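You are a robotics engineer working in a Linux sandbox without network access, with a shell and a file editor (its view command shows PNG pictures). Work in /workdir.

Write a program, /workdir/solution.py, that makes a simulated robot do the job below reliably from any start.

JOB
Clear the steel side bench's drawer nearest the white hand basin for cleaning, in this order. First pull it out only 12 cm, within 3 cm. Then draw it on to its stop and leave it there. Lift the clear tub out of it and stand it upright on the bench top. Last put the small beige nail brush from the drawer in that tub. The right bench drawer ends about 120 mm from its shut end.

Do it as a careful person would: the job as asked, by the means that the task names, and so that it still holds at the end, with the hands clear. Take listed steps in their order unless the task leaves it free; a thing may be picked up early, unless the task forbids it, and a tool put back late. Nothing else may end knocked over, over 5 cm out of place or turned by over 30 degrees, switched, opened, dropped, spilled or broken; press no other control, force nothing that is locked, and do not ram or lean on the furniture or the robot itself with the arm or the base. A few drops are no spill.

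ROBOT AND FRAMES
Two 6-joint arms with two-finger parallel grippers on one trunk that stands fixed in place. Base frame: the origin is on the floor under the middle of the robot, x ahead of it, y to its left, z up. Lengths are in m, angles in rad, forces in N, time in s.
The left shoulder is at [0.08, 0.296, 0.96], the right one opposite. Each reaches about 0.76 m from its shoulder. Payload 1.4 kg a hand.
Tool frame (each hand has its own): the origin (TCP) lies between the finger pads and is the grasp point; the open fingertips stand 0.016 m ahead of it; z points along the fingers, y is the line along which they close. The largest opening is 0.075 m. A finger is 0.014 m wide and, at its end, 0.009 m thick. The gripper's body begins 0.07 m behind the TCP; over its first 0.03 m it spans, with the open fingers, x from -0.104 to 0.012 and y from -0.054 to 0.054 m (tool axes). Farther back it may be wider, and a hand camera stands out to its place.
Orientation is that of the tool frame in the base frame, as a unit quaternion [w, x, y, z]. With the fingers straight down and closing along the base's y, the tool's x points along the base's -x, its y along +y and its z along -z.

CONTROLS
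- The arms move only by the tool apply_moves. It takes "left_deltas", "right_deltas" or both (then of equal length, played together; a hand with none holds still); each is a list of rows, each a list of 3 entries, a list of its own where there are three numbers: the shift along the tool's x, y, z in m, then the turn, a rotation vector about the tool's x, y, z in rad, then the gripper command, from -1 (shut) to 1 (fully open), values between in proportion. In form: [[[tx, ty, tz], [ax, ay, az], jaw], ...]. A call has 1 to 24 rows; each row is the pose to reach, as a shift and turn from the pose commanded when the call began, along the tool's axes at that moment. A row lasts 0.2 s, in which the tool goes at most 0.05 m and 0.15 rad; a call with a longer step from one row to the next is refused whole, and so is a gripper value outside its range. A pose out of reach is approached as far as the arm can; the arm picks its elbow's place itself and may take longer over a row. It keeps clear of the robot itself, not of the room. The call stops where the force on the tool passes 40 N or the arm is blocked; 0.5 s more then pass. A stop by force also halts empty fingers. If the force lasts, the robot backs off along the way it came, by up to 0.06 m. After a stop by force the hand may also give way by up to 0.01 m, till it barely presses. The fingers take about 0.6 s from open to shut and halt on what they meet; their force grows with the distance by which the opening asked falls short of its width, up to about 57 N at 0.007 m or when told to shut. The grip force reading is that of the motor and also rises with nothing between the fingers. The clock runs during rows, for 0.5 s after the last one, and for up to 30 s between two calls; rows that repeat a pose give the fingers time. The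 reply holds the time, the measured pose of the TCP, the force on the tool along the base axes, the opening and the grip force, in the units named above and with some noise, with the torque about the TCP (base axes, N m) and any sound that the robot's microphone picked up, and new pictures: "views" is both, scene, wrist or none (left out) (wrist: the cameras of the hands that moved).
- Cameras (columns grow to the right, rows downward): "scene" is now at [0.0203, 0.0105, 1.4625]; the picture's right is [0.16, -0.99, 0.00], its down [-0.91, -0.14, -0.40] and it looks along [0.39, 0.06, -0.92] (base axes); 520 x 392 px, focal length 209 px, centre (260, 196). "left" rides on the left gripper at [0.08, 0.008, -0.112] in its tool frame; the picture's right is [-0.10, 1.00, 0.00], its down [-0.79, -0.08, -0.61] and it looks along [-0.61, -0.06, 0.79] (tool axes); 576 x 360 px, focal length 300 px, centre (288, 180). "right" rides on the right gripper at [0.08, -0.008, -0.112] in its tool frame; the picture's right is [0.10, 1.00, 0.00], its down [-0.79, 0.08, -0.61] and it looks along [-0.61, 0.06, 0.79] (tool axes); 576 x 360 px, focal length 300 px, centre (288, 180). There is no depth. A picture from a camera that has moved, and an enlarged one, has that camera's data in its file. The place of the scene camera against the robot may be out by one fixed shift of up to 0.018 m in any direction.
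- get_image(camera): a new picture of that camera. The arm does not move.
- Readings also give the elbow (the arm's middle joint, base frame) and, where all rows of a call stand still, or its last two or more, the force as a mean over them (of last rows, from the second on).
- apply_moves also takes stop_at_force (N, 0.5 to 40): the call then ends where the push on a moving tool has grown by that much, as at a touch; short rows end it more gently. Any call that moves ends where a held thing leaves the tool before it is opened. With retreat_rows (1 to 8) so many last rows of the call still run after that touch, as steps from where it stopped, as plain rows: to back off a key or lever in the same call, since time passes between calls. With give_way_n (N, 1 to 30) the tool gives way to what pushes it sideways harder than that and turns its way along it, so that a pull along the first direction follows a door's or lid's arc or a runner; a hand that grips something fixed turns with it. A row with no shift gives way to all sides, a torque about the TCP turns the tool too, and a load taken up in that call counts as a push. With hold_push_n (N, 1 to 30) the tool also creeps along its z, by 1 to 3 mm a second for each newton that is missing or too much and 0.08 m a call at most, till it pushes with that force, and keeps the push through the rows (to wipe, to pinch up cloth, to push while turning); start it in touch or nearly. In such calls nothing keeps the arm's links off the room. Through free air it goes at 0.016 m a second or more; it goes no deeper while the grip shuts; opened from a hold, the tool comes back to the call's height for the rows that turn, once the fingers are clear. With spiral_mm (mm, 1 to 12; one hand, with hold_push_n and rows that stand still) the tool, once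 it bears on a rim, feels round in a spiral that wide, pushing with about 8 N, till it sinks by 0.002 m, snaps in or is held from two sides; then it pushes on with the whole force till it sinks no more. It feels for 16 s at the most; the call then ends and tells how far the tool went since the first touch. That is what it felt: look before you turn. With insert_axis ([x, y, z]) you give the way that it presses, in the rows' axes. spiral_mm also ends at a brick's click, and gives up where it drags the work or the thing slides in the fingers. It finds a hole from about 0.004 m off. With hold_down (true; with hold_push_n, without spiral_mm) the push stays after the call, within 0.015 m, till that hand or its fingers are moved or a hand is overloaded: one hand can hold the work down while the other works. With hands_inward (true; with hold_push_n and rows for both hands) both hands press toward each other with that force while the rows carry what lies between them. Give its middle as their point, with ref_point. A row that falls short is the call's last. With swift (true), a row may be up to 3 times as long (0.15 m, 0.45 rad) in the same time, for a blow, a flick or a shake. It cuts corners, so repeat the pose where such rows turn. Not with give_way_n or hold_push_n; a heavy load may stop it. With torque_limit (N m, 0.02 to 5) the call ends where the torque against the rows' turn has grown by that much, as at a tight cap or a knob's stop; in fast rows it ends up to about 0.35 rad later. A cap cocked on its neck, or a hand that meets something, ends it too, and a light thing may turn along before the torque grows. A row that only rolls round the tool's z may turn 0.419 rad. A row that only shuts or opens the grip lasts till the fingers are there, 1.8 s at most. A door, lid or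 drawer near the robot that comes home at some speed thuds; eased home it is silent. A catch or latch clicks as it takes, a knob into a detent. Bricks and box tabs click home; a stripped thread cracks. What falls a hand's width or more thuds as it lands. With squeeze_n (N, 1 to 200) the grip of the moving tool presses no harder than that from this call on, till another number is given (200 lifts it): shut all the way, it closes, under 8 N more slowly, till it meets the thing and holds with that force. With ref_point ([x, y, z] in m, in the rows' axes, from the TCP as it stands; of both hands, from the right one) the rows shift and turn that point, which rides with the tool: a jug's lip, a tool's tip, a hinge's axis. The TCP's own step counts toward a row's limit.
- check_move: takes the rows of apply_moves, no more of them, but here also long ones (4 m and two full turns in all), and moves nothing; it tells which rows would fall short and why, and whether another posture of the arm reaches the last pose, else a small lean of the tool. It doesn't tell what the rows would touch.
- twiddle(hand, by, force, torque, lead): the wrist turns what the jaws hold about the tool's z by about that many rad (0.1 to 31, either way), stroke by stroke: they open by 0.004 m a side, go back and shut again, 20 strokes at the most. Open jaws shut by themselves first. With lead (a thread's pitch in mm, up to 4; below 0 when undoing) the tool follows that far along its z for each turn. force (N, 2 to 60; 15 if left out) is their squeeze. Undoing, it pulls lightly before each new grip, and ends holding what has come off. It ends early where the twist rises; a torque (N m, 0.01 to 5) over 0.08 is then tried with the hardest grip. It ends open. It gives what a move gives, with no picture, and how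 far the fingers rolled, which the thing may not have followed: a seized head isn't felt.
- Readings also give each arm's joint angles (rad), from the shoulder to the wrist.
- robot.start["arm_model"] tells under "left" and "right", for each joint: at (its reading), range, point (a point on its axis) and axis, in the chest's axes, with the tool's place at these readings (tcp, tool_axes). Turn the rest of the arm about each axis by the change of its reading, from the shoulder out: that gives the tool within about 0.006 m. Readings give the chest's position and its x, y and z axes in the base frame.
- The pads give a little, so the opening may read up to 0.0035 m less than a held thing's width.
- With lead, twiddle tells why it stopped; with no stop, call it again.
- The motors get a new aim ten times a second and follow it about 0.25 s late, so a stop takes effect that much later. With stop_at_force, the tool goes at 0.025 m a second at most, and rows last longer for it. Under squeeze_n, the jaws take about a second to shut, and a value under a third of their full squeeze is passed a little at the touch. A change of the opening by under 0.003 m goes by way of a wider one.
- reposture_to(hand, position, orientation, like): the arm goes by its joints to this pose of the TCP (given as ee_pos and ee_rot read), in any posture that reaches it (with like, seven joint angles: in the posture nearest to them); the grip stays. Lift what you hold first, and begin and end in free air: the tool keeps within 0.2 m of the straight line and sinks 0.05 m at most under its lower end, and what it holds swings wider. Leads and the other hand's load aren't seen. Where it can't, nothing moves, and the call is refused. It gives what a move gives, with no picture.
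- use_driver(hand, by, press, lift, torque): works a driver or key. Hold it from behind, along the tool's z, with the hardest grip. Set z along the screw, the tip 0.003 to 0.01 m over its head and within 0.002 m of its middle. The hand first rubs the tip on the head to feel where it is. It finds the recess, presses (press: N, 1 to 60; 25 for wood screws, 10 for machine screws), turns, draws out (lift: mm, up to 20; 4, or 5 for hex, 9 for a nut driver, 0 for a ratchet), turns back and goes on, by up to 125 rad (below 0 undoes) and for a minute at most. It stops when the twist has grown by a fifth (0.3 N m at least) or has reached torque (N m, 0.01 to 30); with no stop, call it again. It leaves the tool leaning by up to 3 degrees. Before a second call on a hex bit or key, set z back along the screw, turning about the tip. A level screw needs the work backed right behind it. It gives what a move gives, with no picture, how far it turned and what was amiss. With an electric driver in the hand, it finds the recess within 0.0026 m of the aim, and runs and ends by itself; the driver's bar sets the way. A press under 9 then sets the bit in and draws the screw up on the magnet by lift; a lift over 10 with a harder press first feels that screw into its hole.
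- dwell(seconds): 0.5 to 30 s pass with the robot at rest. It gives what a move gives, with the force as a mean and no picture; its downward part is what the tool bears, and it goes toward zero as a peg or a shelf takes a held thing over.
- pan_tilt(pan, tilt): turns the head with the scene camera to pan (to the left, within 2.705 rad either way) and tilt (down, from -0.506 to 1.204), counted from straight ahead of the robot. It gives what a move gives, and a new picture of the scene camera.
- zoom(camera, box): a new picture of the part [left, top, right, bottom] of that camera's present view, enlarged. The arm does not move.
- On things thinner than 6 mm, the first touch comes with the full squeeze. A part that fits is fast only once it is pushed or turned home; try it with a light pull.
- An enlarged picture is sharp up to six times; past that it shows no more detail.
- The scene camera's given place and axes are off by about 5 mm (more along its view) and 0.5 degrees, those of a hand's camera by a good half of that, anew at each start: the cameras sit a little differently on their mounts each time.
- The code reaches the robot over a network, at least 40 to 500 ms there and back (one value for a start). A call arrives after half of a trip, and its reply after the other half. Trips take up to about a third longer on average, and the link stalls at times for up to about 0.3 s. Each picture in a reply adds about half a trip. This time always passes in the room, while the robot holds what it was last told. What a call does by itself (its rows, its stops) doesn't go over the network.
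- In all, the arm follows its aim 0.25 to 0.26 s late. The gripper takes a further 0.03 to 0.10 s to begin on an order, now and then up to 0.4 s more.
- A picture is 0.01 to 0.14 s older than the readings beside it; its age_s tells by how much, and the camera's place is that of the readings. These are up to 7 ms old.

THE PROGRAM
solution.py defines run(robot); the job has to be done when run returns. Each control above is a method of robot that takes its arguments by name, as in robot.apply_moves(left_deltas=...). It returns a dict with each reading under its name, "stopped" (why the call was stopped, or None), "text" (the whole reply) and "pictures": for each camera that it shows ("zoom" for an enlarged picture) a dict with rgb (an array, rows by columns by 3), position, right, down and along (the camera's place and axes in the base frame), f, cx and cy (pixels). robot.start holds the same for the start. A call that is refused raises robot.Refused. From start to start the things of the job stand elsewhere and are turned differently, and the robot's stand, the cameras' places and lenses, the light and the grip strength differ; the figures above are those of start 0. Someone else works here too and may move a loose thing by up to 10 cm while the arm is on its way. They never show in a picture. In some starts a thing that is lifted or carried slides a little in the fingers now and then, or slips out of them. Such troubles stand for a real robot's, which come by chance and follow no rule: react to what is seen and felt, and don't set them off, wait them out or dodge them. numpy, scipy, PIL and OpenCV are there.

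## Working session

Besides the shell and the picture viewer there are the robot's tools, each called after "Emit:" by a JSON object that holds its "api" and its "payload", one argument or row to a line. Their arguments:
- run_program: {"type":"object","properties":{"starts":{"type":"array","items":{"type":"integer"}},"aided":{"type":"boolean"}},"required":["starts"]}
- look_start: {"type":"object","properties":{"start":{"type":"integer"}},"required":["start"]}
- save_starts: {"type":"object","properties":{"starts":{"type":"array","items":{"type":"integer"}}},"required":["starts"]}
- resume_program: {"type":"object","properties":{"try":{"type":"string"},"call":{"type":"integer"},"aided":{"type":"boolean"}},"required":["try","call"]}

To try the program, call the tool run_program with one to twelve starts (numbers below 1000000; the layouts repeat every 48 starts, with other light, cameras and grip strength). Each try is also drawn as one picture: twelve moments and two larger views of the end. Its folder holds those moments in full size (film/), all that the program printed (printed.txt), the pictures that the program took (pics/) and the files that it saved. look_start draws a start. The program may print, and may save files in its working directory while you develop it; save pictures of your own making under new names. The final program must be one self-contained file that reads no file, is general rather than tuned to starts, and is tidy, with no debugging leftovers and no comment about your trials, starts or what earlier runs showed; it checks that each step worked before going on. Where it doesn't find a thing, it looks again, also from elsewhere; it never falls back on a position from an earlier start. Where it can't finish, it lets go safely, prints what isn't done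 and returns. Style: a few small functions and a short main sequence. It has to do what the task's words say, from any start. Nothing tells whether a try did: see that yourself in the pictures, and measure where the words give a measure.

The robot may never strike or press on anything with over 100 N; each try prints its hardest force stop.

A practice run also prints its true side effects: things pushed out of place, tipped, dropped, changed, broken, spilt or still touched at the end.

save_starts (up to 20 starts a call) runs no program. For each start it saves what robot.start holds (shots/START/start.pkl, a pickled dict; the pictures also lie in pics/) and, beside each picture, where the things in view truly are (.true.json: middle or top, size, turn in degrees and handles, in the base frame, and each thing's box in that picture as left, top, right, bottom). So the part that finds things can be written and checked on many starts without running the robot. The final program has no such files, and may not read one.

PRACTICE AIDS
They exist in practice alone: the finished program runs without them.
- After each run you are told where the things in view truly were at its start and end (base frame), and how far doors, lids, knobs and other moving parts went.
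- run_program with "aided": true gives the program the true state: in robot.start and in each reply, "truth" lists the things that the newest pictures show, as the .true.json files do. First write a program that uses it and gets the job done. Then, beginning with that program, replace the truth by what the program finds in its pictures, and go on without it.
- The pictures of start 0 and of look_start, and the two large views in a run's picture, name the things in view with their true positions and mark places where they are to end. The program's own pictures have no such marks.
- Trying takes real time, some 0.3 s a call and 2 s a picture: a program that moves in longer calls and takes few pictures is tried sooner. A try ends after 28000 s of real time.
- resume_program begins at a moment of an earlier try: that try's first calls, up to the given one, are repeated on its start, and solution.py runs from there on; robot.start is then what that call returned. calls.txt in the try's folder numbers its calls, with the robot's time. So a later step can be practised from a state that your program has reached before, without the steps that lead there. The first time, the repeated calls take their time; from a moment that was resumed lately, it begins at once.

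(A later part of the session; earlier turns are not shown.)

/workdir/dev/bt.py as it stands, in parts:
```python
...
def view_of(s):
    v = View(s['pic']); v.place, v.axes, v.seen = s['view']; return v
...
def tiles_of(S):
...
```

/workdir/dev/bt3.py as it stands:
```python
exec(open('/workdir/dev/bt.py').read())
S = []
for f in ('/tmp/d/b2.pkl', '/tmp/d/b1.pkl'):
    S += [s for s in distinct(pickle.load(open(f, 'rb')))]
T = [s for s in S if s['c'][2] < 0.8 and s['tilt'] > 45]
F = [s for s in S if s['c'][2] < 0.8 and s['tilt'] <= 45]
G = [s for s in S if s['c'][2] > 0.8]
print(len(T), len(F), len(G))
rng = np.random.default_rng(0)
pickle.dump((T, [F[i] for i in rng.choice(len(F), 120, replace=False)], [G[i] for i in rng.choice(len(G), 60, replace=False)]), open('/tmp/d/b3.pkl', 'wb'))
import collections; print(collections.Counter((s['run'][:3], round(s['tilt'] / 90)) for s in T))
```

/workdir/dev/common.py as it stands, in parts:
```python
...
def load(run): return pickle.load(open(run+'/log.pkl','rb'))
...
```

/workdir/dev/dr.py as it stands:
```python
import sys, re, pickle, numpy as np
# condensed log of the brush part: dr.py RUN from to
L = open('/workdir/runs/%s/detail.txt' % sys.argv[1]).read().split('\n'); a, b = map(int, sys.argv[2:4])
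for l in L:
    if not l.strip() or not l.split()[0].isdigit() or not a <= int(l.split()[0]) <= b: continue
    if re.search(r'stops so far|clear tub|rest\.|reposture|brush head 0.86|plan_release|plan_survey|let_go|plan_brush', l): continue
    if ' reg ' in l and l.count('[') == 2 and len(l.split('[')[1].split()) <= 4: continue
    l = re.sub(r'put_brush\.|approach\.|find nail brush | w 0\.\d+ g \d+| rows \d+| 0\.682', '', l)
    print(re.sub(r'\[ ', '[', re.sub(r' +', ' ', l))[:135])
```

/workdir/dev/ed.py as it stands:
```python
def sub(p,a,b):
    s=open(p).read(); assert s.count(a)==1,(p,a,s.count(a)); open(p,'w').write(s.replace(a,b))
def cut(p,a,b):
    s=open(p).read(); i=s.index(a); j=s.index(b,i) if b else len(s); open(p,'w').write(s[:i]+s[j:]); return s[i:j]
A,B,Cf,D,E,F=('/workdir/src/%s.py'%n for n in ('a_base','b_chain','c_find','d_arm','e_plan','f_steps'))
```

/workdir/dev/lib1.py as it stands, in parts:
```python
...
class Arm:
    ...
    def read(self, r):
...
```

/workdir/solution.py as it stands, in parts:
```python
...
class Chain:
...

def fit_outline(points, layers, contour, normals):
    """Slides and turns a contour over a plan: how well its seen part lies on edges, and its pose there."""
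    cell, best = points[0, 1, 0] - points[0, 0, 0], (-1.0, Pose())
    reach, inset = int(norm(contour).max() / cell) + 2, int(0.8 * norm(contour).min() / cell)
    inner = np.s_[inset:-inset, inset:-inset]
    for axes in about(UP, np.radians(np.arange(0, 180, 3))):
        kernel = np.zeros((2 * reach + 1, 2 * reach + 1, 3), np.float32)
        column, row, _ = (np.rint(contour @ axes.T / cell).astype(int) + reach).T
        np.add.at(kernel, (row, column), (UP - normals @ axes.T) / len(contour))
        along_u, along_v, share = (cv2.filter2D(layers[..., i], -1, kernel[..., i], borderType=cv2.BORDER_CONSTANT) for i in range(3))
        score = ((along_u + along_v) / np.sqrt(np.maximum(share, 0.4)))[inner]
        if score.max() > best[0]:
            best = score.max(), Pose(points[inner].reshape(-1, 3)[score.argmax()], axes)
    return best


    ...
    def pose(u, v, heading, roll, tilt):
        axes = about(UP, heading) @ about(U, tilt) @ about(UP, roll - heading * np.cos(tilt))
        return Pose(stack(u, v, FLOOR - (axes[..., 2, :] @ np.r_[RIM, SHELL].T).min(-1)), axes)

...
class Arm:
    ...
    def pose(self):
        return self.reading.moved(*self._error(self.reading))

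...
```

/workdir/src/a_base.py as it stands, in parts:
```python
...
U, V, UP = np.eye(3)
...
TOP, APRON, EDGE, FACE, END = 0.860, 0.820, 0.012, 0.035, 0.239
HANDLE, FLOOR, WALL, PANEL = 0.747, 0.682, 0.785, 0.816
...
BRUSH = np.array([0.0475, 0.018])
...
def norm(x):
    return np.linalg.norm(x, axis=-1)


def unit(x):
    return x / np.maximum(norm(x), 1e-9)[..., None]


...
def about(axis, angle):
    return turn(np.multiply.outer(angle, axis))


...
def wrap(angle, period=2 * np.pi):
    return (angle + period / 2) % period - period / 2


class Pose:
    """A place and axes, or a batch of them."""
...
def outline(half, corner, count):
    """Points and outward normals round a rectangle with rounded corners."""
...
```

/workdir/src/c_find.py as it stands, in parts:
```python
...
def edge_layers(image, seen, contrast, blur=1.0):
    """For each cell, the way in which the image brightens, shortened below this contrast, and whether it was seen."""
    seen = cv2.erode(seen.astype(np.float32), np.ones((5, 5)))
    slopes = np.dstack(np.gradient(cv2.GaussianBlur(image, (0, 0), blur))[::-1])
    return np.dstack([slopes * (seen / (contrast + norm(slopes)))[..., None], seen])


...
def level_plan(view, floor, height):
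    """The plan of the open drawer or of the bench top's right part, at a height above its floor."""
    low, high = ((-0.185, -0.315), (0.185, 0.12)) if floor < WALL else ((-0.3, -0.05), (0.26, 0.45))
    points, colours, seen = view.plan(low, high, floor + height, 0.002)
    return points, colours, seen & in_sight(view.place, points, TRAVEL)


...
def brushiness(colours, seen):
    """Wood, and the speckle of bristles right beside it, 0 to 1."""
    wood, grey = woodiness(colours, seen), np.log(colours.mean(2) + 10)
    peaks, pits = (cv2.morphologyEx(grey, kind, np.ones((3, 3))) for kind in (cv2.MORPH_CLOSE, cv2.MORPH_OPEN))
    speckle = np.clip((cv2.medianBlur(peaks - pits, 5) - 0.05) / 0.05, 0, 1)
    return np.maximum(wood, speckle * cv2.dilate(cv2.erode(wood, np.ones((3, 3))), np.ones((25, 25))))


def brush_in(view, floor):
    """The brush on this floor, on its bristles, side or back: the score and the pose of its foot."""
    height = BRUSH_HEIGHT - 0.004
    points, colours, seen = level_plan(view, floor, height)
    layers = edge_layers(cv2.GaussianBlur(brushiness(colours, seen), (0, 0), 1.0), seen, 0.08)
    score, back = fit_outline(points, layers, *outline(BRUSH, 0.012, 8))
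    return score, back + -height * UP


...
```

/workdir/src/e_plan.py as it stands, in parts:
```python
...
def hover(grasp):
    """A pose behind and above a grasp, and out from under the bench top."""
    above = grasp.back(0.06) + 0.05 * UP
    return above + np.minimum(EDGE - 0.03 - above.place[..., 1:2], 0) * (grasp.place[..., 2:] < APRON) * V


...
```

```bash
cd /workdir; sed -i 's/\[G\[i\] for i in rng.choice(len(G), 60, replace=False)\]/G/' dev/bt3.py; python3 dev/bt3.py; cat > dev/bt4.py <<'EOF'
exec(open('/workdir/dev/bt.py').read())
np.set_printoptions(precision=2, suppress=True, linewidth=150)
T, F, G = pickle.load(open('/tmp/d/b3.pkl', 'rb'))
rows = []
for s in T:
    v = view_of(s); sc, b = brush_in(v, FLOOR)
    d = (v.place - s['c'])[:2] / (v.place - s['c'])[2]
    e = 1000 * (b.place - s['c'])[:2]
    rows.append((sc, norm(d), e @ unit(d), norm(e), s['tilt'], v.place[2] > 1.4))
    s['e'] = norm(e); s['sc'] = sc
R = np.array(rows)
for head in (1, 0):
    for t in (90, 180):
        r = R[(R[:, 5] == head) & (abs(R[:, 4] - t) < 45)]
        ok = r[:, 0] > 0.33
        print('head' if head else 'hand', t, len(r), 'unseen', (~ok).sum(), 'err', np.percentile(r[ok, 3], [50, 90, 100]), 'toward', np.percentile(r[ok, 2], [10, 50, 90]), 'slant', np.percentile(r[ok, 1], [10, 50, 90]))
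tiles_of(sorted([s for s in T if s['sc'] > 0.33], key=lambda s: -s['e'])[:24])
EOF
time python3 dev/bt4.py
```

```text
96 207 46
Counter({('031', 1): 50, ('030', 1): 22, ('031', 2): 12, ('030', 2): 6, ('019', 1): 3, ('020', 1): 3})
head 90 28 unseen 0 err [13.69 20.84 24.19] toward [ 4.12 13.58 20.44] slant [0.58 0.67 0.92]
head 180 6 unseen 0 err [21.73 27.21 27.67] toward [13.25 21.69 27.12] slant [0.75 0.84 0.91]
hand 90 50 unseen 0 err [ 9.36 20.57 47.27] toward [ 2.35  8.12 19.97] slant [0.27 0.79 1.4 ]
hand 180 12 unseen 0 err [22.84 31.21 47.71] toward [ 9.33 22.61 31.04] slant [0.54 0.98 1.22]
real	2m4.184s
user	2m2.260s
sys	0m1.892s
```

View /workdir/view/a.png

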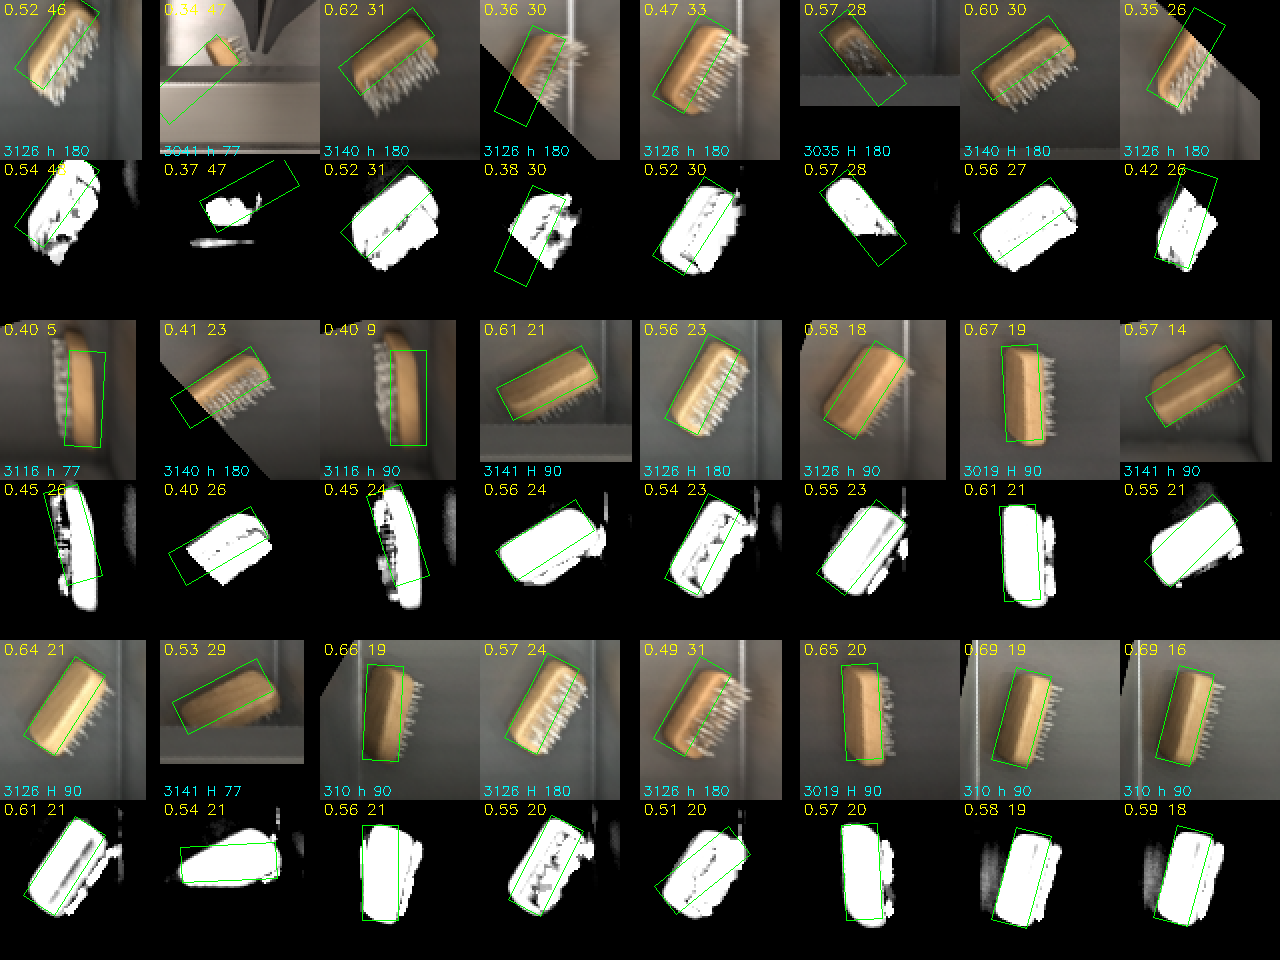

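```bash
cd /workdir; cat > dev/bt5.py <<'EOF'
exec(open('/workdir/dev/bt.py').read())
np.set_printoptions(precision=2, suppress=True, linewidth=150)
T, F, G = pickle.load(open('/tmp/d/b3.pkl', 'rb'))
def fit2(points, layers, contour, normals, sweep):
    cell, best = points[0, 1, 0] - points[0, 0, 0], (-1.0, Pose())
    reach = int((norm(contour).max() + norm(sweep)) / cell) + 2
    for axes in about(UP, np.radians(np.arange(0, 180, 3))):
        kernel = np.zeros((2 * reach + 1, 2 * reach + 1, 3), np.float32)
        placed = contour @ axes.T + np.outer(normals @ axes.T @ sweep > 0, sweep)
        column, row, _ = (np.rint(placed / cell).astype(int) + reach).T
        np.add.at(kernel, (row, column), (UP - normals @ axes.T) / len(contour))
        along_u, along_v, share = (cv2.filter2D(layers[..., i], -1, kernel[..., i], borderType=cv2.BORDER_CONSTANT) for i in range(3))
        score = ((along_u + along_v) / np.sqrt(np.maximum(share, 0.4)))[7:-7, 7:-7]
        if score.max() > best[0]:
            best = score.max(), Pose(points[7:-7, 7:-7].reshape(-1, 3)[score.argmax()], axes)
    return best
out = []
DEP = (0, 0.008, 0.016, 0.024, 0.032)
for kind, S in (('T', T), ('F', F), ('G', G)):
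    for s in S:
        v = view_of(s); floor = FLOOR if s['c'][2] < 0.8 else TOP
        points, colours, seen = level_plan(v, floor, 0.03)
        layers = edge_layers(cv2.GaussianBlur(brushiness(colours, seen), (0, 0), 1.0), seen, 0.08)
        col, row = ((s['c'][:2] - points[0, 0, :2]) / 0.002).astype(int)
        w = np.s_[max(row - 60, 0):row + 60, max(col - 60, 0):col + 60]
        d = (v.place - s['c']); slant = d * [1, 1, 0] / d[2]
        R = []
        for dep in DEP:
            sc, b = fit2(points[w], layers[w], *outline(BRUSH, 0.012, 8), dep * slant)
            e = 1000 * (b.place - s['c']) * [1, 1, 0]
            R.append((sc, norm(e), e @ unit(slant), abs(e @ b.axes[:, 1]), abs(wrap(np.degrees(np.arctan2(b.axes[1, 0], b.axes[0, 0])) - s['yaw'], 180))))
        out.append((kind, s['tilt'], v.place[2] > 1.4, norm(slant), np.array(R)))
pickle.dump(out, open('/tmp/d/sw.pkl', 'wb'))
EOF
cat > dev/bt6.py <<'EOF'
import pickle, numpy as np
np.set_printoptions(precision=2, suppress=True, linewidth=170)
out = pickle.load(open('/tmp/d/sw.pkl', 'rb'))
for name, sel in (('flat', lambda o: o[0] == 'F'), ('side', lambda o: o[0] == 'T' and o[1] < 135), ('back', lambda o: o[0] == 'T' and o[1] >= 135), ('top', lambda o: o[0] == 'G')):
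    R = np.array([o[4] for o in out if sel(o)]); print(name, len(R), 'best depth', np.bincount(R[:, :, 0].argmax(1), minlength=5))
    for label, idx in (('0', [0]), ('8', [1]), ('16', [2]), ('24', [3]), ('8,24', [1, 3]), ('0,24', [0, 3]), ('8,32', [1, 4]), ('all', [0, 1, 2, 3, 4])):
        r = R[:, idx][np.arange(len(R)), R[:, idx, 0].argmax(1)]; ok = r[:, 0] > 0.33
        print('  %-5s' % label, 'score', np.percentile(r[:, 0], [10, 50]), 'unseen', (~ok).sum(), 'err', np.percentile(r[ok, 1], [50, 90, 100]).round(), 'toward', np.percentile(r[ok, 2], [10, 50, 90]).round(), 'side', np.percentile(r[ok, 3], [50, 90, 100]).round(), 'yaw', np.percentile(r[ok, 4], [50, 90]).round())
EOF
time python3 dev/bt5.py; python3 dev/bt6.py
```

```text
flat 120 best depth [43 35 42  0  0]
  0     score [0.55 0.62] unseen 2 err [ 4.  6. 11.] toward [-1.  3.  6.] side [2. 5. 7.] yaw [1. 4.]
  8     score [0.56 0.65] unseen 2 err [2. 4. 9.] toward [-2.  1.  4.] side [1. 3. 7.] yaw [1. 2.]
  16    score [0.55 0.63] unseen 2 err [2. 4. 8.] toward [-3. -0.  2.] side [1. 3. 7.] yaw [1. 2.]
  24    score [0.53 0.6 ] unseen 2 err [ 2.  5. 10.] toward [-4. -2.  1.] side [1. 4. 8.] yaw [1. 3.]
  8,24  score [0.56 0.65] unseen 2 err [2. 4. 9.] toward [-2.  1.  4.] side [1. 3. 7.] yaw [1. 2.]
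  0,24  score [0.55 0.64] unseen 2 err [ 3.  6. 11.] toward [-3.  0.  5.] side [2. 4. 6.] yaw [1. 3.]
  8,32  score [0.56 0.65] unseen 2 err [2. 4. 9.] toward [-2.  1.  4.] side [1. 3. 7.] yaw [1. 2.]
  all   score [0.56 0.66] unseen 2 err [2. 4. 9.] toward [-2.  0.  3.] side [1. 3. 6.] yaw [1. 3.]
side 78 best depth [16 25 31  6  0]
  0     score [0.47 0.58] unseen 0 err [11. 21. 47.] toward [ 3. 10. 20.] side [ 7. 18. 36.] yaw [2. 9.]
  8     score [0.49 0.64] unseen 0 err [ 9. 16. 46.] toward [ 2.  8. 16.] side [ 6. 15. 33.] yaw [2. 6.]
  16    score [0.5  0.65] unseen 0 err [ 6. 12. 46.] toward [ 0.  5. 10.] side [ 4. 11. 33.] yaw [2. 4.]
  24    score [0.46 0.56] unseen 0 err [ 5.  8. 15.] toward [-3.  2.  7.] side [ 3.  7. 14.] yaw [2. 6.]
  8,24  score [0.5  0.65] unseen 0 err [ 7. 15. 46.] toward [ 2.  6. 15.] side [ 5. 14. 33.] yaw [2. 6.]
  0,24  score [0.49 0.61] unseen 0 err [ 7. 15. 47.] toward [-1.  6. 15.] side [ 4. 15. 36.] yaw [2. 6.]
  8,32  score [0.49 0.64] unseen 0 err [ 9. 16. 46.] toward [ 2.  8. 16.] side [ 6. 15. 33.] yaw [2. 6.]
  all   score [0.51 0.67] unseen 0 err [ 7. 14. 47.] toward [ 2.  6. 13.] side [ 5. 14. 36.] yaw [2. 4.]
back 18 best depth [ 2  6 10  0  0]
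  0     score [0.41 0.55] unseen 0 err [22. 31. 48.] toward [ 9. 22. 31.] side [19. 30. 43.] yaw [ 4. 11.]
  8     score [0.49 0.6 ] unseen 0 err [15. 22. 34.] toward [ 8. 15. 22.] side [14. 20. 29.] yaw [3. 7.]
  16    score [0.51 0.62] unseen 0 err [11. 17. 28.] toward [ 3. 11. 16.] side [10. 14. 24.] yaw [2. 4.]
  24    score [0.46 0.52] unseen 0 err [ 8. 18. 27.] toward [-0.  8. 17.] side [ 8. 10. 21.] yaw [1. 3.]
  8,24  score [0.51 0.61] unseen 0 err [14. 22. 34.] toward [ 8. 13. 22.] side [12. 20. 29.] yaw [3. 7.]
  0,24  score [0.5  0.59] unseen 0 err [12. 30. 48.] toward [ 5. 11. 30.] side [ 8. 30. 43.] yaw [1. 4.]
  8,32  score [0.49 0.6 ] unseen 0 err [15. 22. 34.] toward [ 8. 15. 22.] side [14. 20. 29.] yaw [3. 7.]
  all   score [0.53 0.62] unseen 0 err [11. 24. 34.] toward [ 6. 11. 24.] side [11. 17. 29.] yaw [3. 4.]
top 46 best depth [ 9 27  6  1  3]
  0     score [0.46 0.56] unseen 0 err [ 4. 16. 47.] toward [-4.  3.  7.] side [ 2.  9. 18.] yaw [ 2. 12.]
  8     score [0.48 0.6 ] unseen 0 err [ 2. 20. 48.] toward [-15.   1.   6.] side [ 1. 11. 12.] yaw [2. 8.]
  16    score [0.46 0.56] unseen 0 err [ 4. 20. 48.] toward [-17.  -3.   4.] side [ 2.  8. 14.] yaw [1. 8.]
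  24    score [0.35 0.41] unseen 4 err [ 4. 28. 48.] toward [-27.  -2.   1.] side [ 3.  9. 12.] yaw [ 3. 15.]
  8,24  score [0.5 0.6] unseen 0 err [ 2. 20. 48.] toward [-15.   1.   6.] side [ 1. 11. 12.] yaw [2. 8.]
  0,24  score [0.46 0.56] unseen 0 err [ 4. 22. 48.] toward [-15.   3.   7.] side [ 2. 11. 18.] yaw [ 2. 10.]
  8,32  score [0.5  0.62] unseen 0 err [ 2. 20. 47.] toward [-15.   1.   6.] side [ 1. 11. 15.] yaw [2. 8.]
  all   score [0.5  0.64] unseen 0 err [ 3. 22. 47.] toward [-15.   0.   5.] side [ 1.  8. 18.] yaw [2. 8.]
real	9m19.494s
user	9m13.030s
sys	0m2.710s
```

```bash
cd /workdir; ls runs | cut -c1-3 | sort | uniq -c | tr '\n' ' '; echo; for k in carry_tub put_brush; do grep -h "$k.approach.travel" runs/02[2-6]_*/detail.txt | sed -E 's/.* at \[ *([-0-9.]+) +([-0-9.]+) +([-0-9.]+) *\].*/\2 \3/' | sort -g | tail -12 | tr '\n' ';'; echo; done; grep -h "carry_tub.approach.travel" runs/02[2-6]_*/detail.txt | wc -l;  grep -h "put_brush.approach.travel" runs/02[2-6]_*/detail.txt | wc -l; cat dev/rear2.py
```

```text
      1 002       1 005       2 006      12 007       1 008       4 009       1 010       1 011       1 012       1 013       6 014       1 015       4 016      12 017       3 018      12 019      12 020      12 021      12 022       6 023       3 024      12 025      12 026      12 027      12 028      12 029       5 030       6 031 
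-0.13 0.859;-0.123 0.861;-0.115 0.85;-0.114 0.858;-0.11 0.849;-0.108 0.839;-0.093 0.861;-0.088 0.839;-0.088 0.843;-0.088 0.852;-0.086 0.845;-0.083 0.84;
-0.149 0.82;-0.139 0.825;-0.134 0.818;-0.118 0.823;-0.116 0.823;-0.114 0.83;-0.103 0.852;-0.101 0.819;-0.097 0.814;-0.089 0.83;-0.085 0.81;-0.082 0.822;
43
43
exec(open('/workdir/dev/rear.py').read().split("if __name__")[0])
rng = np.random.default_rng(1)
for s in map(int, sys.argv[1:]):
    room, arms = stand(s); print('stand', s)
    for v in (0.1, 0.06, 0.02, -0.02):
        line = ' v %5.2f' % v
        for u in (-0.13, -0.05, 0.05, 0.13):
            brush = standing(u, v, FLOOR, rng.uniform(0, 3.14)); inward = np.clip(brush.place, (-0.085, -0.21, 0), (0.085, -0.1, 1)) - brush.place
            b = plan_drag(arms, brush, inward)
            line += ' | %4.0f %s %2.0fdeg' % (min(b.cost, 999), b.arm.side[0], np.degrees(np.arccos(-b.values.axes[2, 2])))
        print(line, flush=True)
```

```bash
cd /workdir; python3 - <<'EOF'
exec(open('dev/ed.py').read())
sub(E, "EDGE - 0.03 - above", "EDGE - 0.06 - above")
sub(Cf, '''def fit_outline(points, layers, contour, normals):
    """Slides and turns a contour over a plan: how well its seen part lies on edges, and its pose there."""
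    cell, best = points[0, 1, 0] - points[0, 0, 0], (-1.0, Pose())
    reach, inset = int(norm(contour).max() / cell) + 2, int(0.8 * norm(contour).min() / cell)
''', '''def fit_outline(points, layers, contour, normals, flank=0 * UP):
    """Slides and turns a contour, drawn out by a flank, over a plan: how well its seen part lies on edges, and its pose."""
    cell, best = points[0, 1, 0] - points[0, 0, 0], (-1.0, Pose())
    reach, inset = int((norm(contour).max() + norm(flank)) / cell) + 2, int(0.8 * norm(contour).min() / cell)
''')
sub(Cf, '''        column, row, _ = (np.rint(contour @ axes.T / cell).astype(int) + reach).T
''', '''        drawn = contour @ axes.T + np.outer(normals @ axes.T @ flank > 0, flank)
        column, row, _ = (np.rint(drawn / cell).astype(int) + reach).T
''')
sub(Cf, '''    score, back = fit_outline(points, layers, *outline(BRUSH, 0.012, 8))
''', '''    shape = outline(BRUSH, 0.012, 8)
    sight = view.place - fit_outline(points, layers, *shape)[1].place
    score, back = fit_outline(points, layers, *shape, 0.018 * (sight / max(sight[2], 0.1)) * [1, 1, 0])
''')
EOF
python3 dev/rear2.py 0 40 2>&1 | tail -12; cat src/[a-f]_*.py dev/drop3.py dev/debug.py > solution.py; python3 -m py_compile solution.py
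```

```text
stand 0
 v  0.10 |    9 r 53deg |   13 r 56deg |   12 l 71deg |   70 r 60deg
 v  0.06 |    2 r 55deg |    2 r 50deg |    2 r 60deg |    3 r 52deg
 v  0.02 |    0 r 36deg |    1 r 40deg |    1 r 43deg |    1 r 49deg
 v -0.02 |    0 r 19deg |    0 r 22deg |    0 r 29deg |    0 r 38deg
stand 40
 v  0.10 |   20 l 63deg |   22 l 62deg |   43 l 69deg |  296 r 78deg
 v  0.06 |    6 r 49deg |    6 r 51deg |   24 r 62deg |  181 r 65deg
 v  0.02 |    1 r 46deg |    1 r 50deg |    2 r 56deg |   17 r 59deg
 v -0.02 |    0 r 33deg |    0 r 38deg |    1 r 48deg |    2 r 57deg
```

Emit:
{"api": "run_program", "payload": {
  "starts": [0,16,26,35,40,41],
  "aided": true
}}

```text
start 0: the program ran to its end; ended at 771 s after 236 calls; force stops 0; side effects: nail brush was dropped, not set down; picture: runs/032_start0/film.png
truly, at the start (base frame, m): right bench drawer middle [0.787, 0.142, 0.714], slid to 0.0 (shut 0.0, open 0.36); steel pan middle [0.496, 0.422, 0.91], turned -45.0 degrees; middle bench drawer middle [0.5, 0.429, 0.714], slid to 0.0 (shut 0.0, open 0.36); flour scoop middle [0.325, 0.591, 0.887], turned -43.0 degrees
truly, at the end (base frame, m): right bench drawer middle [0.533, -0.112, 0.714], slid to 0.3598 (shut 0.0, open 0.36); clear tub middle [0.672, 0.147, 0.91], turned 133.0 degrees; side bench top [0.544, 0.544, 0.86], turned -135.0 degrees; nail brush middle [0.664, 0.132, 0.881], turned -23.0 degrees; steel pan middle [0.496, 0.422, 0.91], turned -45.0 degrees; flour scoop middle [0.325, 0.591, 0.887], turned -43.0 degrees; middle bench drawer middle [0.5, 0.429, 0.714], slid to 0.0 (shut 0.0, open 0.36); tray of chicken breast middle [0.162, 0.752, 0.884], turned -47.0 degrees
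truly, parts that move: right bench drawer slides from 0 (shut) to 360 (open) mm: 0 at the start, 0 to 360 on the way, 359.8 at the end; middle bench drawer slides from 0 (shut) to 360 (open) mm: 0 at the start, 0 to 0 on the way, 0 at the end
Trouble while trying to stand the tub on the bench top: the tub was moved
at [-0.122 -0.189  0.698] tilt 0 err [0. 1.] w 0.035
at [-0.095 -0.208  0.698] tilt 77 err [1. 4.] w 0.033
Trouble while trying to put the brush in the tub: the brush was moved
at [ 0.091 -0.16   0.698] tilt 180 err [-8.  5.] w 0.027
at [ 0.002 -0.067  0.698] tilt 180 err [-5.  5.] 
Done.
END out 0.3598 tub [-0.085  0.129  0.86 ] 0 brush [ 0.005 -0.016  0.004]

start 16: the program ran to its end; ended at 1110 s after 328 calls; force stops 1, the hardest at 57 N; side effects: nail brush was dropped, not set down; picture: runs/032_start16/film.png
truly, at the start (base frame, m): right bench drawer middle [0.822, 0.178, 0.714], slid to 0.0 (shut 0.0, open 0.36); steel pan middle [0.532, 0.457, 0.91], turned -45.0 degrees; middle bench drawer middle [0.535, 0.465, 0.714], slid to 0.0 (shut 0.0, open 0.36)
truly, at the end (base frame, m): right bench drawer middle [0.568, -0.077, 0.714], slid to 0.36 (shut 0.0, open 0.36); clear tub middle [0.627, 0.176, 0.91], turned 102.0 degrees; side bench top [0.58, 0.58, 0.86], turned -135.0 degrees; nail brush middle [0.679, 0.124, 0.698], turned 125.0 degrees; steel pan middle [0.532, 0.457, 0.91], turned -45.0 degrees; flour scoop middle [0.36, 0.626, 0.887], turned -43.0 degrees; middle bench drawer middle [0.535, 0.465, 0.714], slid to 0.0 (shut 0.0, open 0.36); tray of chicken breast middle [0.198, 0.787, 0.884], turned -47.0 degrees
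truly, parts that move: right bench drawer slides from 0 (shut) to 360 (open) mm: 0 at the start, 0 to 360 on the way, 360 at the end; middle bench drawer slides from 0 (shut) to 360 (open) mm: 0 at the start, 0 to 0 on the way, 0 at the end
at [-0.086 -0.227  0.698] tilt 0 err [ 2. -0.] w 0.033
at [-0.052 -0.252  0.698] tilt 0 err [-2. -4.] w 0.035
at [ 0.097 -0.257  0.699] tilt 90 err [-1.  4.] w 0.033
Trouble while trying to put the brush in the tub: the right arm was stopped (stopped in row 3 (right hand): the force on the tool passed its limit at 57 N (the readings are from after the stop); the commanded pose is now the measured one)
Not done: could not put the brush in the tub, nor do what comes after
END out 0.36 tub [-0.137  0.066  0.86 ] 0 brush [ 0.074  0.    -0.179]

start 26: the program ran to its end; ended at 940 s after 289 calls; force stops 0; side effects: nail brush was dropped, not set down; picture: runs/032_start26/film.png
truly, at the start (base frame, m): right bench drawer middle [0.787, 0.284, 0.714], slid to 0.0 (shut 0.0, open 0.36); steel pan middle [0.496, 0.563, 0.91], turned -45.0 degrees; middle bench drawer middle [0.5, 0.571, 0.714], slid to 0.0 (shut 0.0, open 0.36); flour scoop middle [0.325, 0.732, 0.887], turned -43.0 degrees
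truly, at the end (base frame, m): right bench drawer middle [0.541, 0.038, 0.714], slid to 0.3479 (shut 0.0, open 0.36); clear tub middle [0.655, 0.28, 0.91], turned 66.0 degrees; nail brush middle [0.553, 0.166, 0.698], turned 167.0 degrees; steel pan middle [0.496, 0.563, 0.91], turned -45.0 degrees; flour scoop middle [0.325, 0.732, 0.887], turned -43.0 degrees; middle bench drawer middle [0.5, 0.571, 0.714], slid to 0.0 (shut 0.0, open 0.36)
truly, parts that move: right bench drawer slides from 0 (shut) to 360 (open) mm: 0 at the start, 0 to 360 on the way, 347.9 at the end; middle bench drawer slides from 0 (shut) to 360 (open) mm: 0 at the start, 0 to 0 on the way, 0 at the end
at [-0.062 -0.081  0.698] tilt 0 err [1. 1.] w 0.036
Trouble while trying to put the brush in the tub: the hand met something on its way
Trouble while trying to put the brush in the tub: the hand met something on its way
at [-0.041 -0.055  0.699] tilt 90 err [1. 8.] w 0.033
at [-0.075 -0.068  0.698] tilt 180 err [-6.  2.] w 0.034
Not done: could not put the brush in the tub, nor do what comes after
END out 0.3479 tub [-0.091  0.11   0.86 ] 0 brush [ 0.008 -0.153 -0.179]

start 35: the program ran to its end; ended at 443 s after 143 calls; force stops 0; side effects: none; picture: runs/032_start35/film.png
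truly, at the start (base frame, m): right bench drawer middle [0.787, 0.213, 0.714], slid to 0.0 (shut 0.0, open 0.36); steel pan middle [0.496, 0.492, 0.91], turned -45.0 degrees; middle bench drawer middle [0.5, 0.5, 0.714], slid to 0.0 (shut 0.0, open 0.36)
truly, at the end (base frame, m): right bench drawer middle [0.533, -0.041, 0.714], slid to 0.3593 (shut 0.0, open 0.36); clear tub middle [0.657, 0.192, 0.91], turned 118.0 degrees; side bench top [0.544, 0.615, 0.86], turned -135.0 degrees; nail brush middle [0.651, 0.174, 0.882], turned -2.0 degrees; steel pan middle [0.496, 0.492, 0.91], turned -45.0 degrees; flour scoop middle [0.325, 0.662, 0.887], turned -43.0 degrees; middle bench drawer middle [0.5, 0.5, 0.714], slid to 0.0 (shut 0.0, open 0.36)
truly, parts that move: right bench drawer slides from 0 (shut) to 360 (open) mm: 0 at the start, 0 to 360 on the way, 359.3 at the end; middle bench drawer slides from 0 (shut) to 360 (open) mm: 0 at the start, 0 to 0 on the way, 0 at the end
at [-0.094 -0.172  0.698] tilt 0 err [-1. -1.] w 0.035
Trouble while trying to put the brush in the tub: the left arm was stopped (stopped in row 13 (left hand): the held thing left the tool; the commanded pose is now the measured one)
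at [-0.071 -0.202  0.699] tilt 90 err [-1. -2.] w 0.033
Trouble while trying to put the brush in the tub: the left arm was stopped (stopped in row 9 (left hand): the held thing left the tool; the commanded pose is now the measured one)
at [-0.079 -0.204  0.698] tilt 77 err [ 0. -1.] w 0.033
at [-0.021 -0.157  0.699] tilt 90 err [1. 2.] 
Done.
END out 0.3593 tub [-0.077  0.1    0.86 ] 0 brush [ 0.008 -0.017  0.004]

start 40: the program ran to its end; ended at 804 s after 244 calls; force stops 0; side effects: nail brush was dropped, not set down; picture: runs/032_start40/film.png
truly, at the start (base frame, m): right bench drawer middle [0.858, 0.142, 0.714], slid to 0.0 (shut 0.0, open 0.36); steel pan middle [0.567, 0.422, 0.91], turned -45.0 degrees; middle bench drawer middle [0.571, 0.429, 0.714], slid to 0.0 (shut 0.0, open 0.36); left bench drawer middle [0.284, 0.716, 0.714], slid to 0.0 (shut 0.0, open 0.36)
truly, at the end (base frame, m): right bench drawer middle [0.603, -0.112, 0.714], slid to 0.3599 (shut 0.0, open 0.36); clear tub middle [0.693, 0.132, 0.91], turned -162.0 degrees; side bench top [0.615, 0.544, 0.86], turned -135.0 degrees; nail brush middle [0.695, 0.131, 0.881], turned -84.0 degrees; flour scoop middle [0.395, 0.591, 0.887], turned -43.0 degrees; steel pan middle [0.567, 0.422, 0.91], turned -45.0 degrees; tray of chicken breast middle [0.233, 0.752, 0.884], turned -47.0 degrees; middle bench drawer middle [0.571, 0.429, 0.714], slid to 0.0 (shut 0.0, open 0.36)
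truly, parts that move: right bench drawer slides from 0 (shut) to 360 (open) mm: 0 at the start, 0 to 360 on the way, 359.9 at the end; middle bench drawer slides from 0 (shut) to 360 (open) mm: 0 at the start, 0 to 0 on the way, 0 at the end; left bench drawer slides from 0 (shut) to 360 (open) mm: 0 at the start, 0 to 0 on the way, 0 at the end
at [-0.093 -0.221  0.698] tilt 0 err [ 2. -3.] w 0.035
at [-0.028 -0.039  0.698] tilt 180 err [-5.  8.] w 0.034
at [-0.074 -0.229  0.698] tilt 0 err [ 0. -3.] w 0.037
at [ 0.103 -0.08   0.698] tilt 180 err [7. 9.] 
Done.
END out 0.3599 tub [-0.11   0.083  0.86 ] 0 brush [0.002 0.001 0.004]

start 41: the program ran to its end; ended at 1064 s after 303 calls; force stops 1, the hardest at 60 N; side effects: none; picture: runs/032_start41/film.png
truly, at the start (base frame, m): right bench drawer middle [0.752, 0.178, 0.714], slid to 0.0 (shut 0.0, open 0.36); steel pan middle [0.461, 0.457, 0.91], turned -45.0 degrees; middle bench drawer middle [0.465, 0.465, 0.714], slid to 0.0 (shut 0.0, open 0.36)
truly, at the end (base frame, m): right bench drawer middle [0.497, -0.077, 0.714], slid to 0.3599 (shut 0.0, open 0.36); clear tub middle [0.691, 0.227, 0.91], turned 68.0 degrees; side bench top [0.509, 0.58, 0.86], turned -135.0 degrees; nail brush middle [0.673, 0.052, 0.698], turned 139.0 degrees; steel pan middle [0.461, 0.457, 0.91], turned -45.0 degrees; flour scoop middle [0.289, 0.626, 0.887], turned -43.0 degrees; middle bench drawer middle [0.465, 0.465, 0.714], slid to 0.0 (shut 0.0, open 0.36)
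truly, parts that move: right bench drawer slides from 0 (shut) to 360 (open) mm: 0 at the start, 0 to 360 on the way, 359.9 at the end; middle bench drawer slides from 0 (shut) to 360 (open) mm: 0 at the start, 0 to 0 on the way, 0 at the end
at [-0.095 -0.244  0.698] tilt 77 err [ 4. -2.] w 0.033
Trouble while trying to put the brush in the tub: the right arm was stopped (stopped in row 14 (right hand): the force on the tool passed its limit at 60 N (the readings are from after the stop); the commanded pose is now the measured one)
Trouble while trying to put the brush in the tub: the hand met something on its way
Trouble while trying to put the brush in the tub: the hand met something on its way
Trouble while trying to put the brush in the tub: the hand met something on its way
Trouble while trying to put the brush in the tub: the hand met something on its way
Trouble while trying to put the brush in the tub: the hand met something on its way
Trouble while trying to put the brush in the tub: the hand met something on its way
Trouble while trying to put the brush in the tub: the hand met something on its way
Trouble while trying to put the brush in the tub: the hand met something on its way
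Not done: could not put the brush in the tub, nor do what comes after
END out 0.3599 tub [-0.078  0.198  0.86 ] 0 brush [ 0.111 -0.136 -0.179]
```

```bash
cd /workdir; grep -n "FAILED" runs/032_start41/detail.txt | head -3; t=$(grep "FAILED" runs/032_start41/detail.txt | head -1 | awk '{print $1}'); python3 dev/dr.py 032_start41 $((t-90)) $((t+110))
```

```text
162:  330 FAILED the right arm was stopped (stopped in row 14 (right hand): the force on the tool passed its limit at 60 N (the readings are from after the stop); the commanded pose is now the measured one)
221:  430 FAILED the hand met something on its way
324:  610 FAILED the hand met something on its way
 240 #81 travel l f [-8 0 0] at [-0.119 -0.23 0.827] lag [2 -3 -3] 1 
 240 reg 94 [0.8 -0.3 0.6 -2. 4.1 -1.4] [-10. -10. 1.]
 240 hand 0.57 [-0.099 -0.243 ] 168 err [-4. 1. 5.] 2 tilt 77
 240 head 0.58 [-0.095 -0.243 ] 168 err [0. 1. 5.] 2 tilt 77
 246 #84 move l f [-8 0 0] at [-0.117 -0.234 0.823] lag [2 -3 -3] 1 
 249 #85 move l f [-5 0 1] at [-0.106 -0.239 0.718] lag [1 -3 -5] 0 
 251 #86 dropping.take l f [-2 0 2] at [-0.103 -0.24 0.717] lag [-2 -3 -5] 0 | in hand [-9 5 19] foot 0.681 tilt 94
 255 #87 dropping.lift l f [5 1 -3] at [-0.108 -0.24 0.723] lag [3 -2 9] 1 | in hand [-8 5 19] foot 0.684 tilt 94
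 259 #88 dropping.move l f [4 1 -2] at [-0.117 -0.237 0.831] lag [3 0 10] 1 | in hand [-9 3 19] foot 0.792 tilt 94
 261 #89 dropping.move l f [-5 0 -3] at [-0.117 -0.235 0.937] lag [2 -2 4] 1 | in hand [-10 0 20] foot 0.900 tilt 94
 266 #90 dropping.travel l f [7 1 3] at [-0.116 -0.054 1.028] lag [1 4 9] 2 | in hand [-7 -5 19] foot 0.976 tilt 97
 268 #91 dropping.release l f [5 1 2] at [-0.117 -0.055 1.027] lag [0 2 1] 0 | in hand [-7 -4 19] foot 0.975 tilt 97
 270 TEXT heard: thud
 270 #92 dropping.release l f [3 0 1] at [-0.116 -0.054 1.026] lag [0 1 1] 0 
 276 head 0.46 [0.047 0.097] 21 err [-1. -6. 1.] 3 tilt 90
 276 search plan_drag 9.0 [0.096, 1.1, 1.102, 0.002]
 276 search plan_drag 8.2 [3.074, -0.346, -0.888, -0.03]
 307 #99 survey.travel r f [-4 -14 -4] at [0.011 -0.059 0.903] lag [0 -1 -7] 1 
 307 reg 121 [0. 1.1 1.8 -1.1 -0. 0.2] [1. 0. 7.]
 307 hand 0.52 [0.049 0.095] 21 err [1. -8. 1.] 3 tilt 90
 320 #102 travel r f [0 2 2] at [0.016 -0.044 0.836] lag [-3 -4 -10] 1 
 320 reg 46 [0.1 1. 1.6 -1.3 -0.1 0.1] [1. 1. 7.]
 320 hand 0.51 [0.049 0.093] 12 err [1. -10. 1.] -6 tilt 90
 320 head 0.46 [0.047 0.097] 21 err [-1. -6. 1.] 3 tilt 90
 326 #105 move r f [0 1 1] at [0.012 -0.049 0.825] lag [-3 -2 -10] 1 
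 330 TEXT stopped in row 14 (right hand): the force on the tool passed its limit at 60 N (the readings are from after the stop); the co
 330 FAILED the right arm was stopped (stopped in row 14 (right hand): the force on the tool passed its limit at 60 N (the readings are
 347 head 0.47 [0.047 0.097] 21 err [-1. -6. 1.] 3 tilt 90
 347 search plan_drag 9.2 [0.093, 1.099, 1.077, -0.003]
 347 search plan_drag 8.2 [3.077, -0.34, -0.895, -0.03]
 374 #117 survey.travel r f [1 3 1] at [0.025 -0.06 0.896] lag [-4 0 -6] 1 
 374 reg 118 [-0. 1.1 1.7 -1. 0.1 0.2] [2. 1. 7.]
 374 hand 0.54 [0.053 0.093] 18 err [5. -10. 1.] 0 tilt 90
 374 search plan_drag 6.5 [0.117, 1.1, 1.061, -0.001]
 374 search plan_drag 7.8 [3.073, -0.27, -0.914, -0.029]
 405 #121 survey.travel l f [-1 0 0] at [-0.154 -0.012 1.027] lag [-1 -1 -3] 1 
 405 reg 97 [1. -0.8 0.5 -1.6 3.3 -1.5] [-9. -10. -1.]
 405 hand 0.00 [-0.171 -0.301 ] 0 err [-219. -404. 1.] -18 tilt 90
 417 #124 travel l f [2 -2 4] at [0.009 -0.052 0.81 ] lag [-6 4 -10] 1 
 417 reg 47 [1.1 -0.3 0.4 -1.8 3.2 -2.4] [-10. -11. -1.]
 417 hand 0.00 [-0.171 -0.301 ] 0 err [-219. -404. 1.] -18 tilt 90
 417 head 0.46 [0.047 0.097] 21 err [-1. -6. 1.] 3 tilt 90
 424 #127 move l f [-8 0 4] at [0.001 -0.049 0.797] lag [-4 5 -7] 1 
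 428 #128 move l f [-8 -5 4] at [0.043 0.074 0.73 ] lag [-5 11 -1] 1 
 429 #129 move l f [12 1 -6] at [0.043 0.078 0.731] lag [-6 14 5] 2 
 430 #130 move l f [10 0 -6] at [0.042 0.078 0.73 ] lag [-5 17 11] 3 
 430 FAILED the hand met something on its way
```

```bash
cd /workdir; t=$(grep "FAILED" runs/032_start16/detail.txt | head -1 | awk '{print $1}'); echo $t; python3 dev/dr.py 032_start16 $((t-190)) $((t+90)) | grep -v " reg "
```

```text
952
 789 #231 survey.travel r f [-1 -5 -1] at [-0.084 -0.127 0.926] lag [-2 0 -3] 1 
 789 hand 0.58 [-0.065 0.049 ] 171 err [0. -10. 1.] 2 tilt 180
 801 #234 travel r f [-1 -6 1] at [-0.075 -0.052 0.829] lag [-3 4 -4] 1 
 801 hand 0.50 [-0.073 0.049 ] 168 err [-8. -10. 1.] -1 tilt 180
 801 head 0.48 [-0.069 0.049 ] 168 err [-4. -10. 1.] -1 tilt 180
 806 #237 move r f [-2 -9 2] at [-0.076 -0.048 0.825] lag [-4 4 -3] 1 
 810 #238 move r f [-1 -10 2] at [-0.068 0.041 0.745] lag [-2 -1 -7] 1 
 810 #239 move r f [2 9 -4] at [-0.068 0.035 0.734] lag [-1 0 -1] 0 
 811 #240 move r f [-1 -6 1] at [-0.068 0.033 0.73 ] lag [0 3 10] 1 
 812 #241 move r f [1 4 -3] at [-0.068 0.034 0.732] lag [1 5 18] 2 
 814 #242 move r f [-4 -23 7] at [-0.067 0.043 0.743] lag [0 -3 -14] 2 
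 818 #243 move r f [1 4 -2] at [-0.065 -0.107 0.727] lag [-2 -3 1] 1 
 819 #244 release r f [-1 -2 1] at [-0.065 -0.107 0.727] lag [0 0 0] 0 
 820 #245 release r f [0 -1 0] at [-0.065 -0.107 0.727] lag [0 0 0] 0 
 824 #246 move r f [1 4 -3] at [-0.076 -0.154 0.807] lag [0 -1 5] 0 
 831 head 0.69 [-0.069 0.051 ] 168 err [-5. -9. 1.] -1 tilt 180
 831 search plan_drag 5.5 [2.783, -0.204, 0.97, 0.009]
 831 search plan_drag 4.3 [2.891, -0.122, 0.934, -0.016]
 864 #253 survey.travel r f [0 -1 0] at [-0.096 -0.125 0.93 ] lag [-1 -1 -6] 1 
 864 hand 0.56 [-0.067 0.049 ] 171 err [-3. -11. 1.] 2 tilt 180
 876 #256 travel r f [-2 -9 2] at [-0.066 -0.049 0.83 ] lag [-1 1 -4] 0 
 876 hand 0.50 [-0.071 0.049 ] 174 err [-7. -11. 1.] 5 tilt 180
 876 head 0.58 [-0.069 0.051 ] 171 err [-5. -9. 1.] 2 tilt 180
 881 #259 move r f [-1 -6 2] at [-0.067 -0.048 0.827] lag [-1 1 -5] 0 
 884 #260 move r f [-2 -9 3] at [-0.053 0.036 0.743] lag [-2 -1 -8] 1 
 885 #261 move r f [1 3 0] at [-0.055 0.034 0.737] lag [-2 -1 -5] 0 
 887 #262 move r f [3 9 -1] at [-0.054 0.039 0.728] lag [-2 -6 -18] 2 
 891 TEXT the right forearm leant on something, up to 7 N
 891 #263 move r f [2 7 -1] at [-0.053 -0.109 0.718] lag [-3 -9 -8] 1 
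 892 #264 release r f [0 1 0] at [-0.055 -0.108 0.719] lag [1 -1 -1] 0 
 894 #265 release r f [1 2 -1] at [-0.054 -0.108 0.719] lag [1 -1 -1] 0 
 897 #266 move r f [0 3 -3] at [-0.066 -0.155 0.799] lag [-1 0 4] 0 
 904 head 0.70 [-0.069 0.057 ] 171 err [-5. -8. 1.] 1 tilt 180
 904 search plan_drag 7.9 [2.754, -0.194, 0.982, 0.014]
 904 search plan_drag 6.9 [0.414, -0.142, -0.955, -0.009]
 935 #273 survey.travel r f [1 1 1] at [-0.087 -0.124 0.931] lag [-2 0 -4] 1 
 935 hand 0.59 [-0.065 0.057 ] 171 err [-1. -8. 1.] 1 tilt 180
 942 #275 travel r f [-1 -3 2] at [-0.047 -0.049 0.831] lag [-3 1 -6] 1 
 942 hand 0.44 [-0.063 0.057 ] 171 err [1. -8. 1.] 1 tilt 180
 942 head 0.63 [-0.069 0.057 ] 171 err [-5. -8. 1.] 1 tilt 180
 947 #278 move r f [0 -2 2] at [-0.05 -0.047 0.827] lag [-4 0 -8] 1 
 951 #279 move r f [-6 -37 12] at [-0.056 0.04 0.74 ] lag [-3 2 -8] 1 
 952 TEXT stopped in row 3 (right hand): the force on the tool passed its limit at 57 N (the readings are from after the stop); the com
 952 FAILED the right arm was stopped (stopped in row 3 (right hand): the force on the tool passed its limit at 57 N (the readings are 
 968 head 0.69 [-0.069 0.057 ] 171 err [-5. -8. 1.] 1 tilt 180
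 968 search plan_drag 12.0 [3.019, 0.006, 0.943, 0.028]
 968 search plan_drag 6.7 [2.841, -0.106, 0.962, -0.019]
 997 #291 survey.travel r f [-2 -13 -4] at [-0.088 -0.124 0.929] lag [-3 -1 -3] 1 
 997 hand 0.56 [-0.065 0.055 ] 171 err [-1. -10. 1.] 1 tilt 180
 1008 #294 travel r f [-2 -6 2] at [-0.062 -0.052 0.825] lag [-4 4 -1] 1 
 1008 hand 0.38 [-0.069 0.057 ] 165 err [-5. -8. 1.] -5 tilt 180
 1008 head 0.59 [-0.069 0.057 ] 171 err [-5. -8. 1.] 1 tilt 180
 1012 #297 move r f [-2 -5 1] at [-0.067 -0.048 0.825] lag [-4 3 -2] 1 
 1016 #298 move r f [-3 -19 7] at [-0.05 0.043 0.747] lag [-4 -1 -8] 1 
 1017 #299 move r f [0 0 0] at [-0.051 0.04 0.737] lag [-3 -1 -4] 1 
 1018 #300 move r f [-2 -14 7] at [-0.051 0.045 0.729] lag [-3 -6 -19] 2 
 1023 TEXT the right forearm leant on something, up to 12 N
 1023 #301 move r f [2 8 0] at [-0.045 -0.102 0.733] lag [-9 -16 -22] 3 
 1024 TEXT the right forearm leant on something, up to 7 N
 1024 #302 release r f [0 2 0] at [-0.045 -0.101 0.734] lag [0 -1 -1] 0 
 1026 #303 release r f [0 1 0] at [-0.045 -0.101 0.734] lag [0 -1 -1] 0 
 1029 #304 move r f [1 4 -3] at [-0.06 -0.15 0.81] lag [-3 0 4] 0 
 1036 head 0.70 [-0.069 0.057 ] 171 err [-5. -9. 1.] 1 tilt 180
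 1036 search plan_drag 7.8 [2.767, -0.181, 0.973, 0.015]
 1036 search plan_drag 6.5 [2.802, -0.167, 0.965, -0.007]
```

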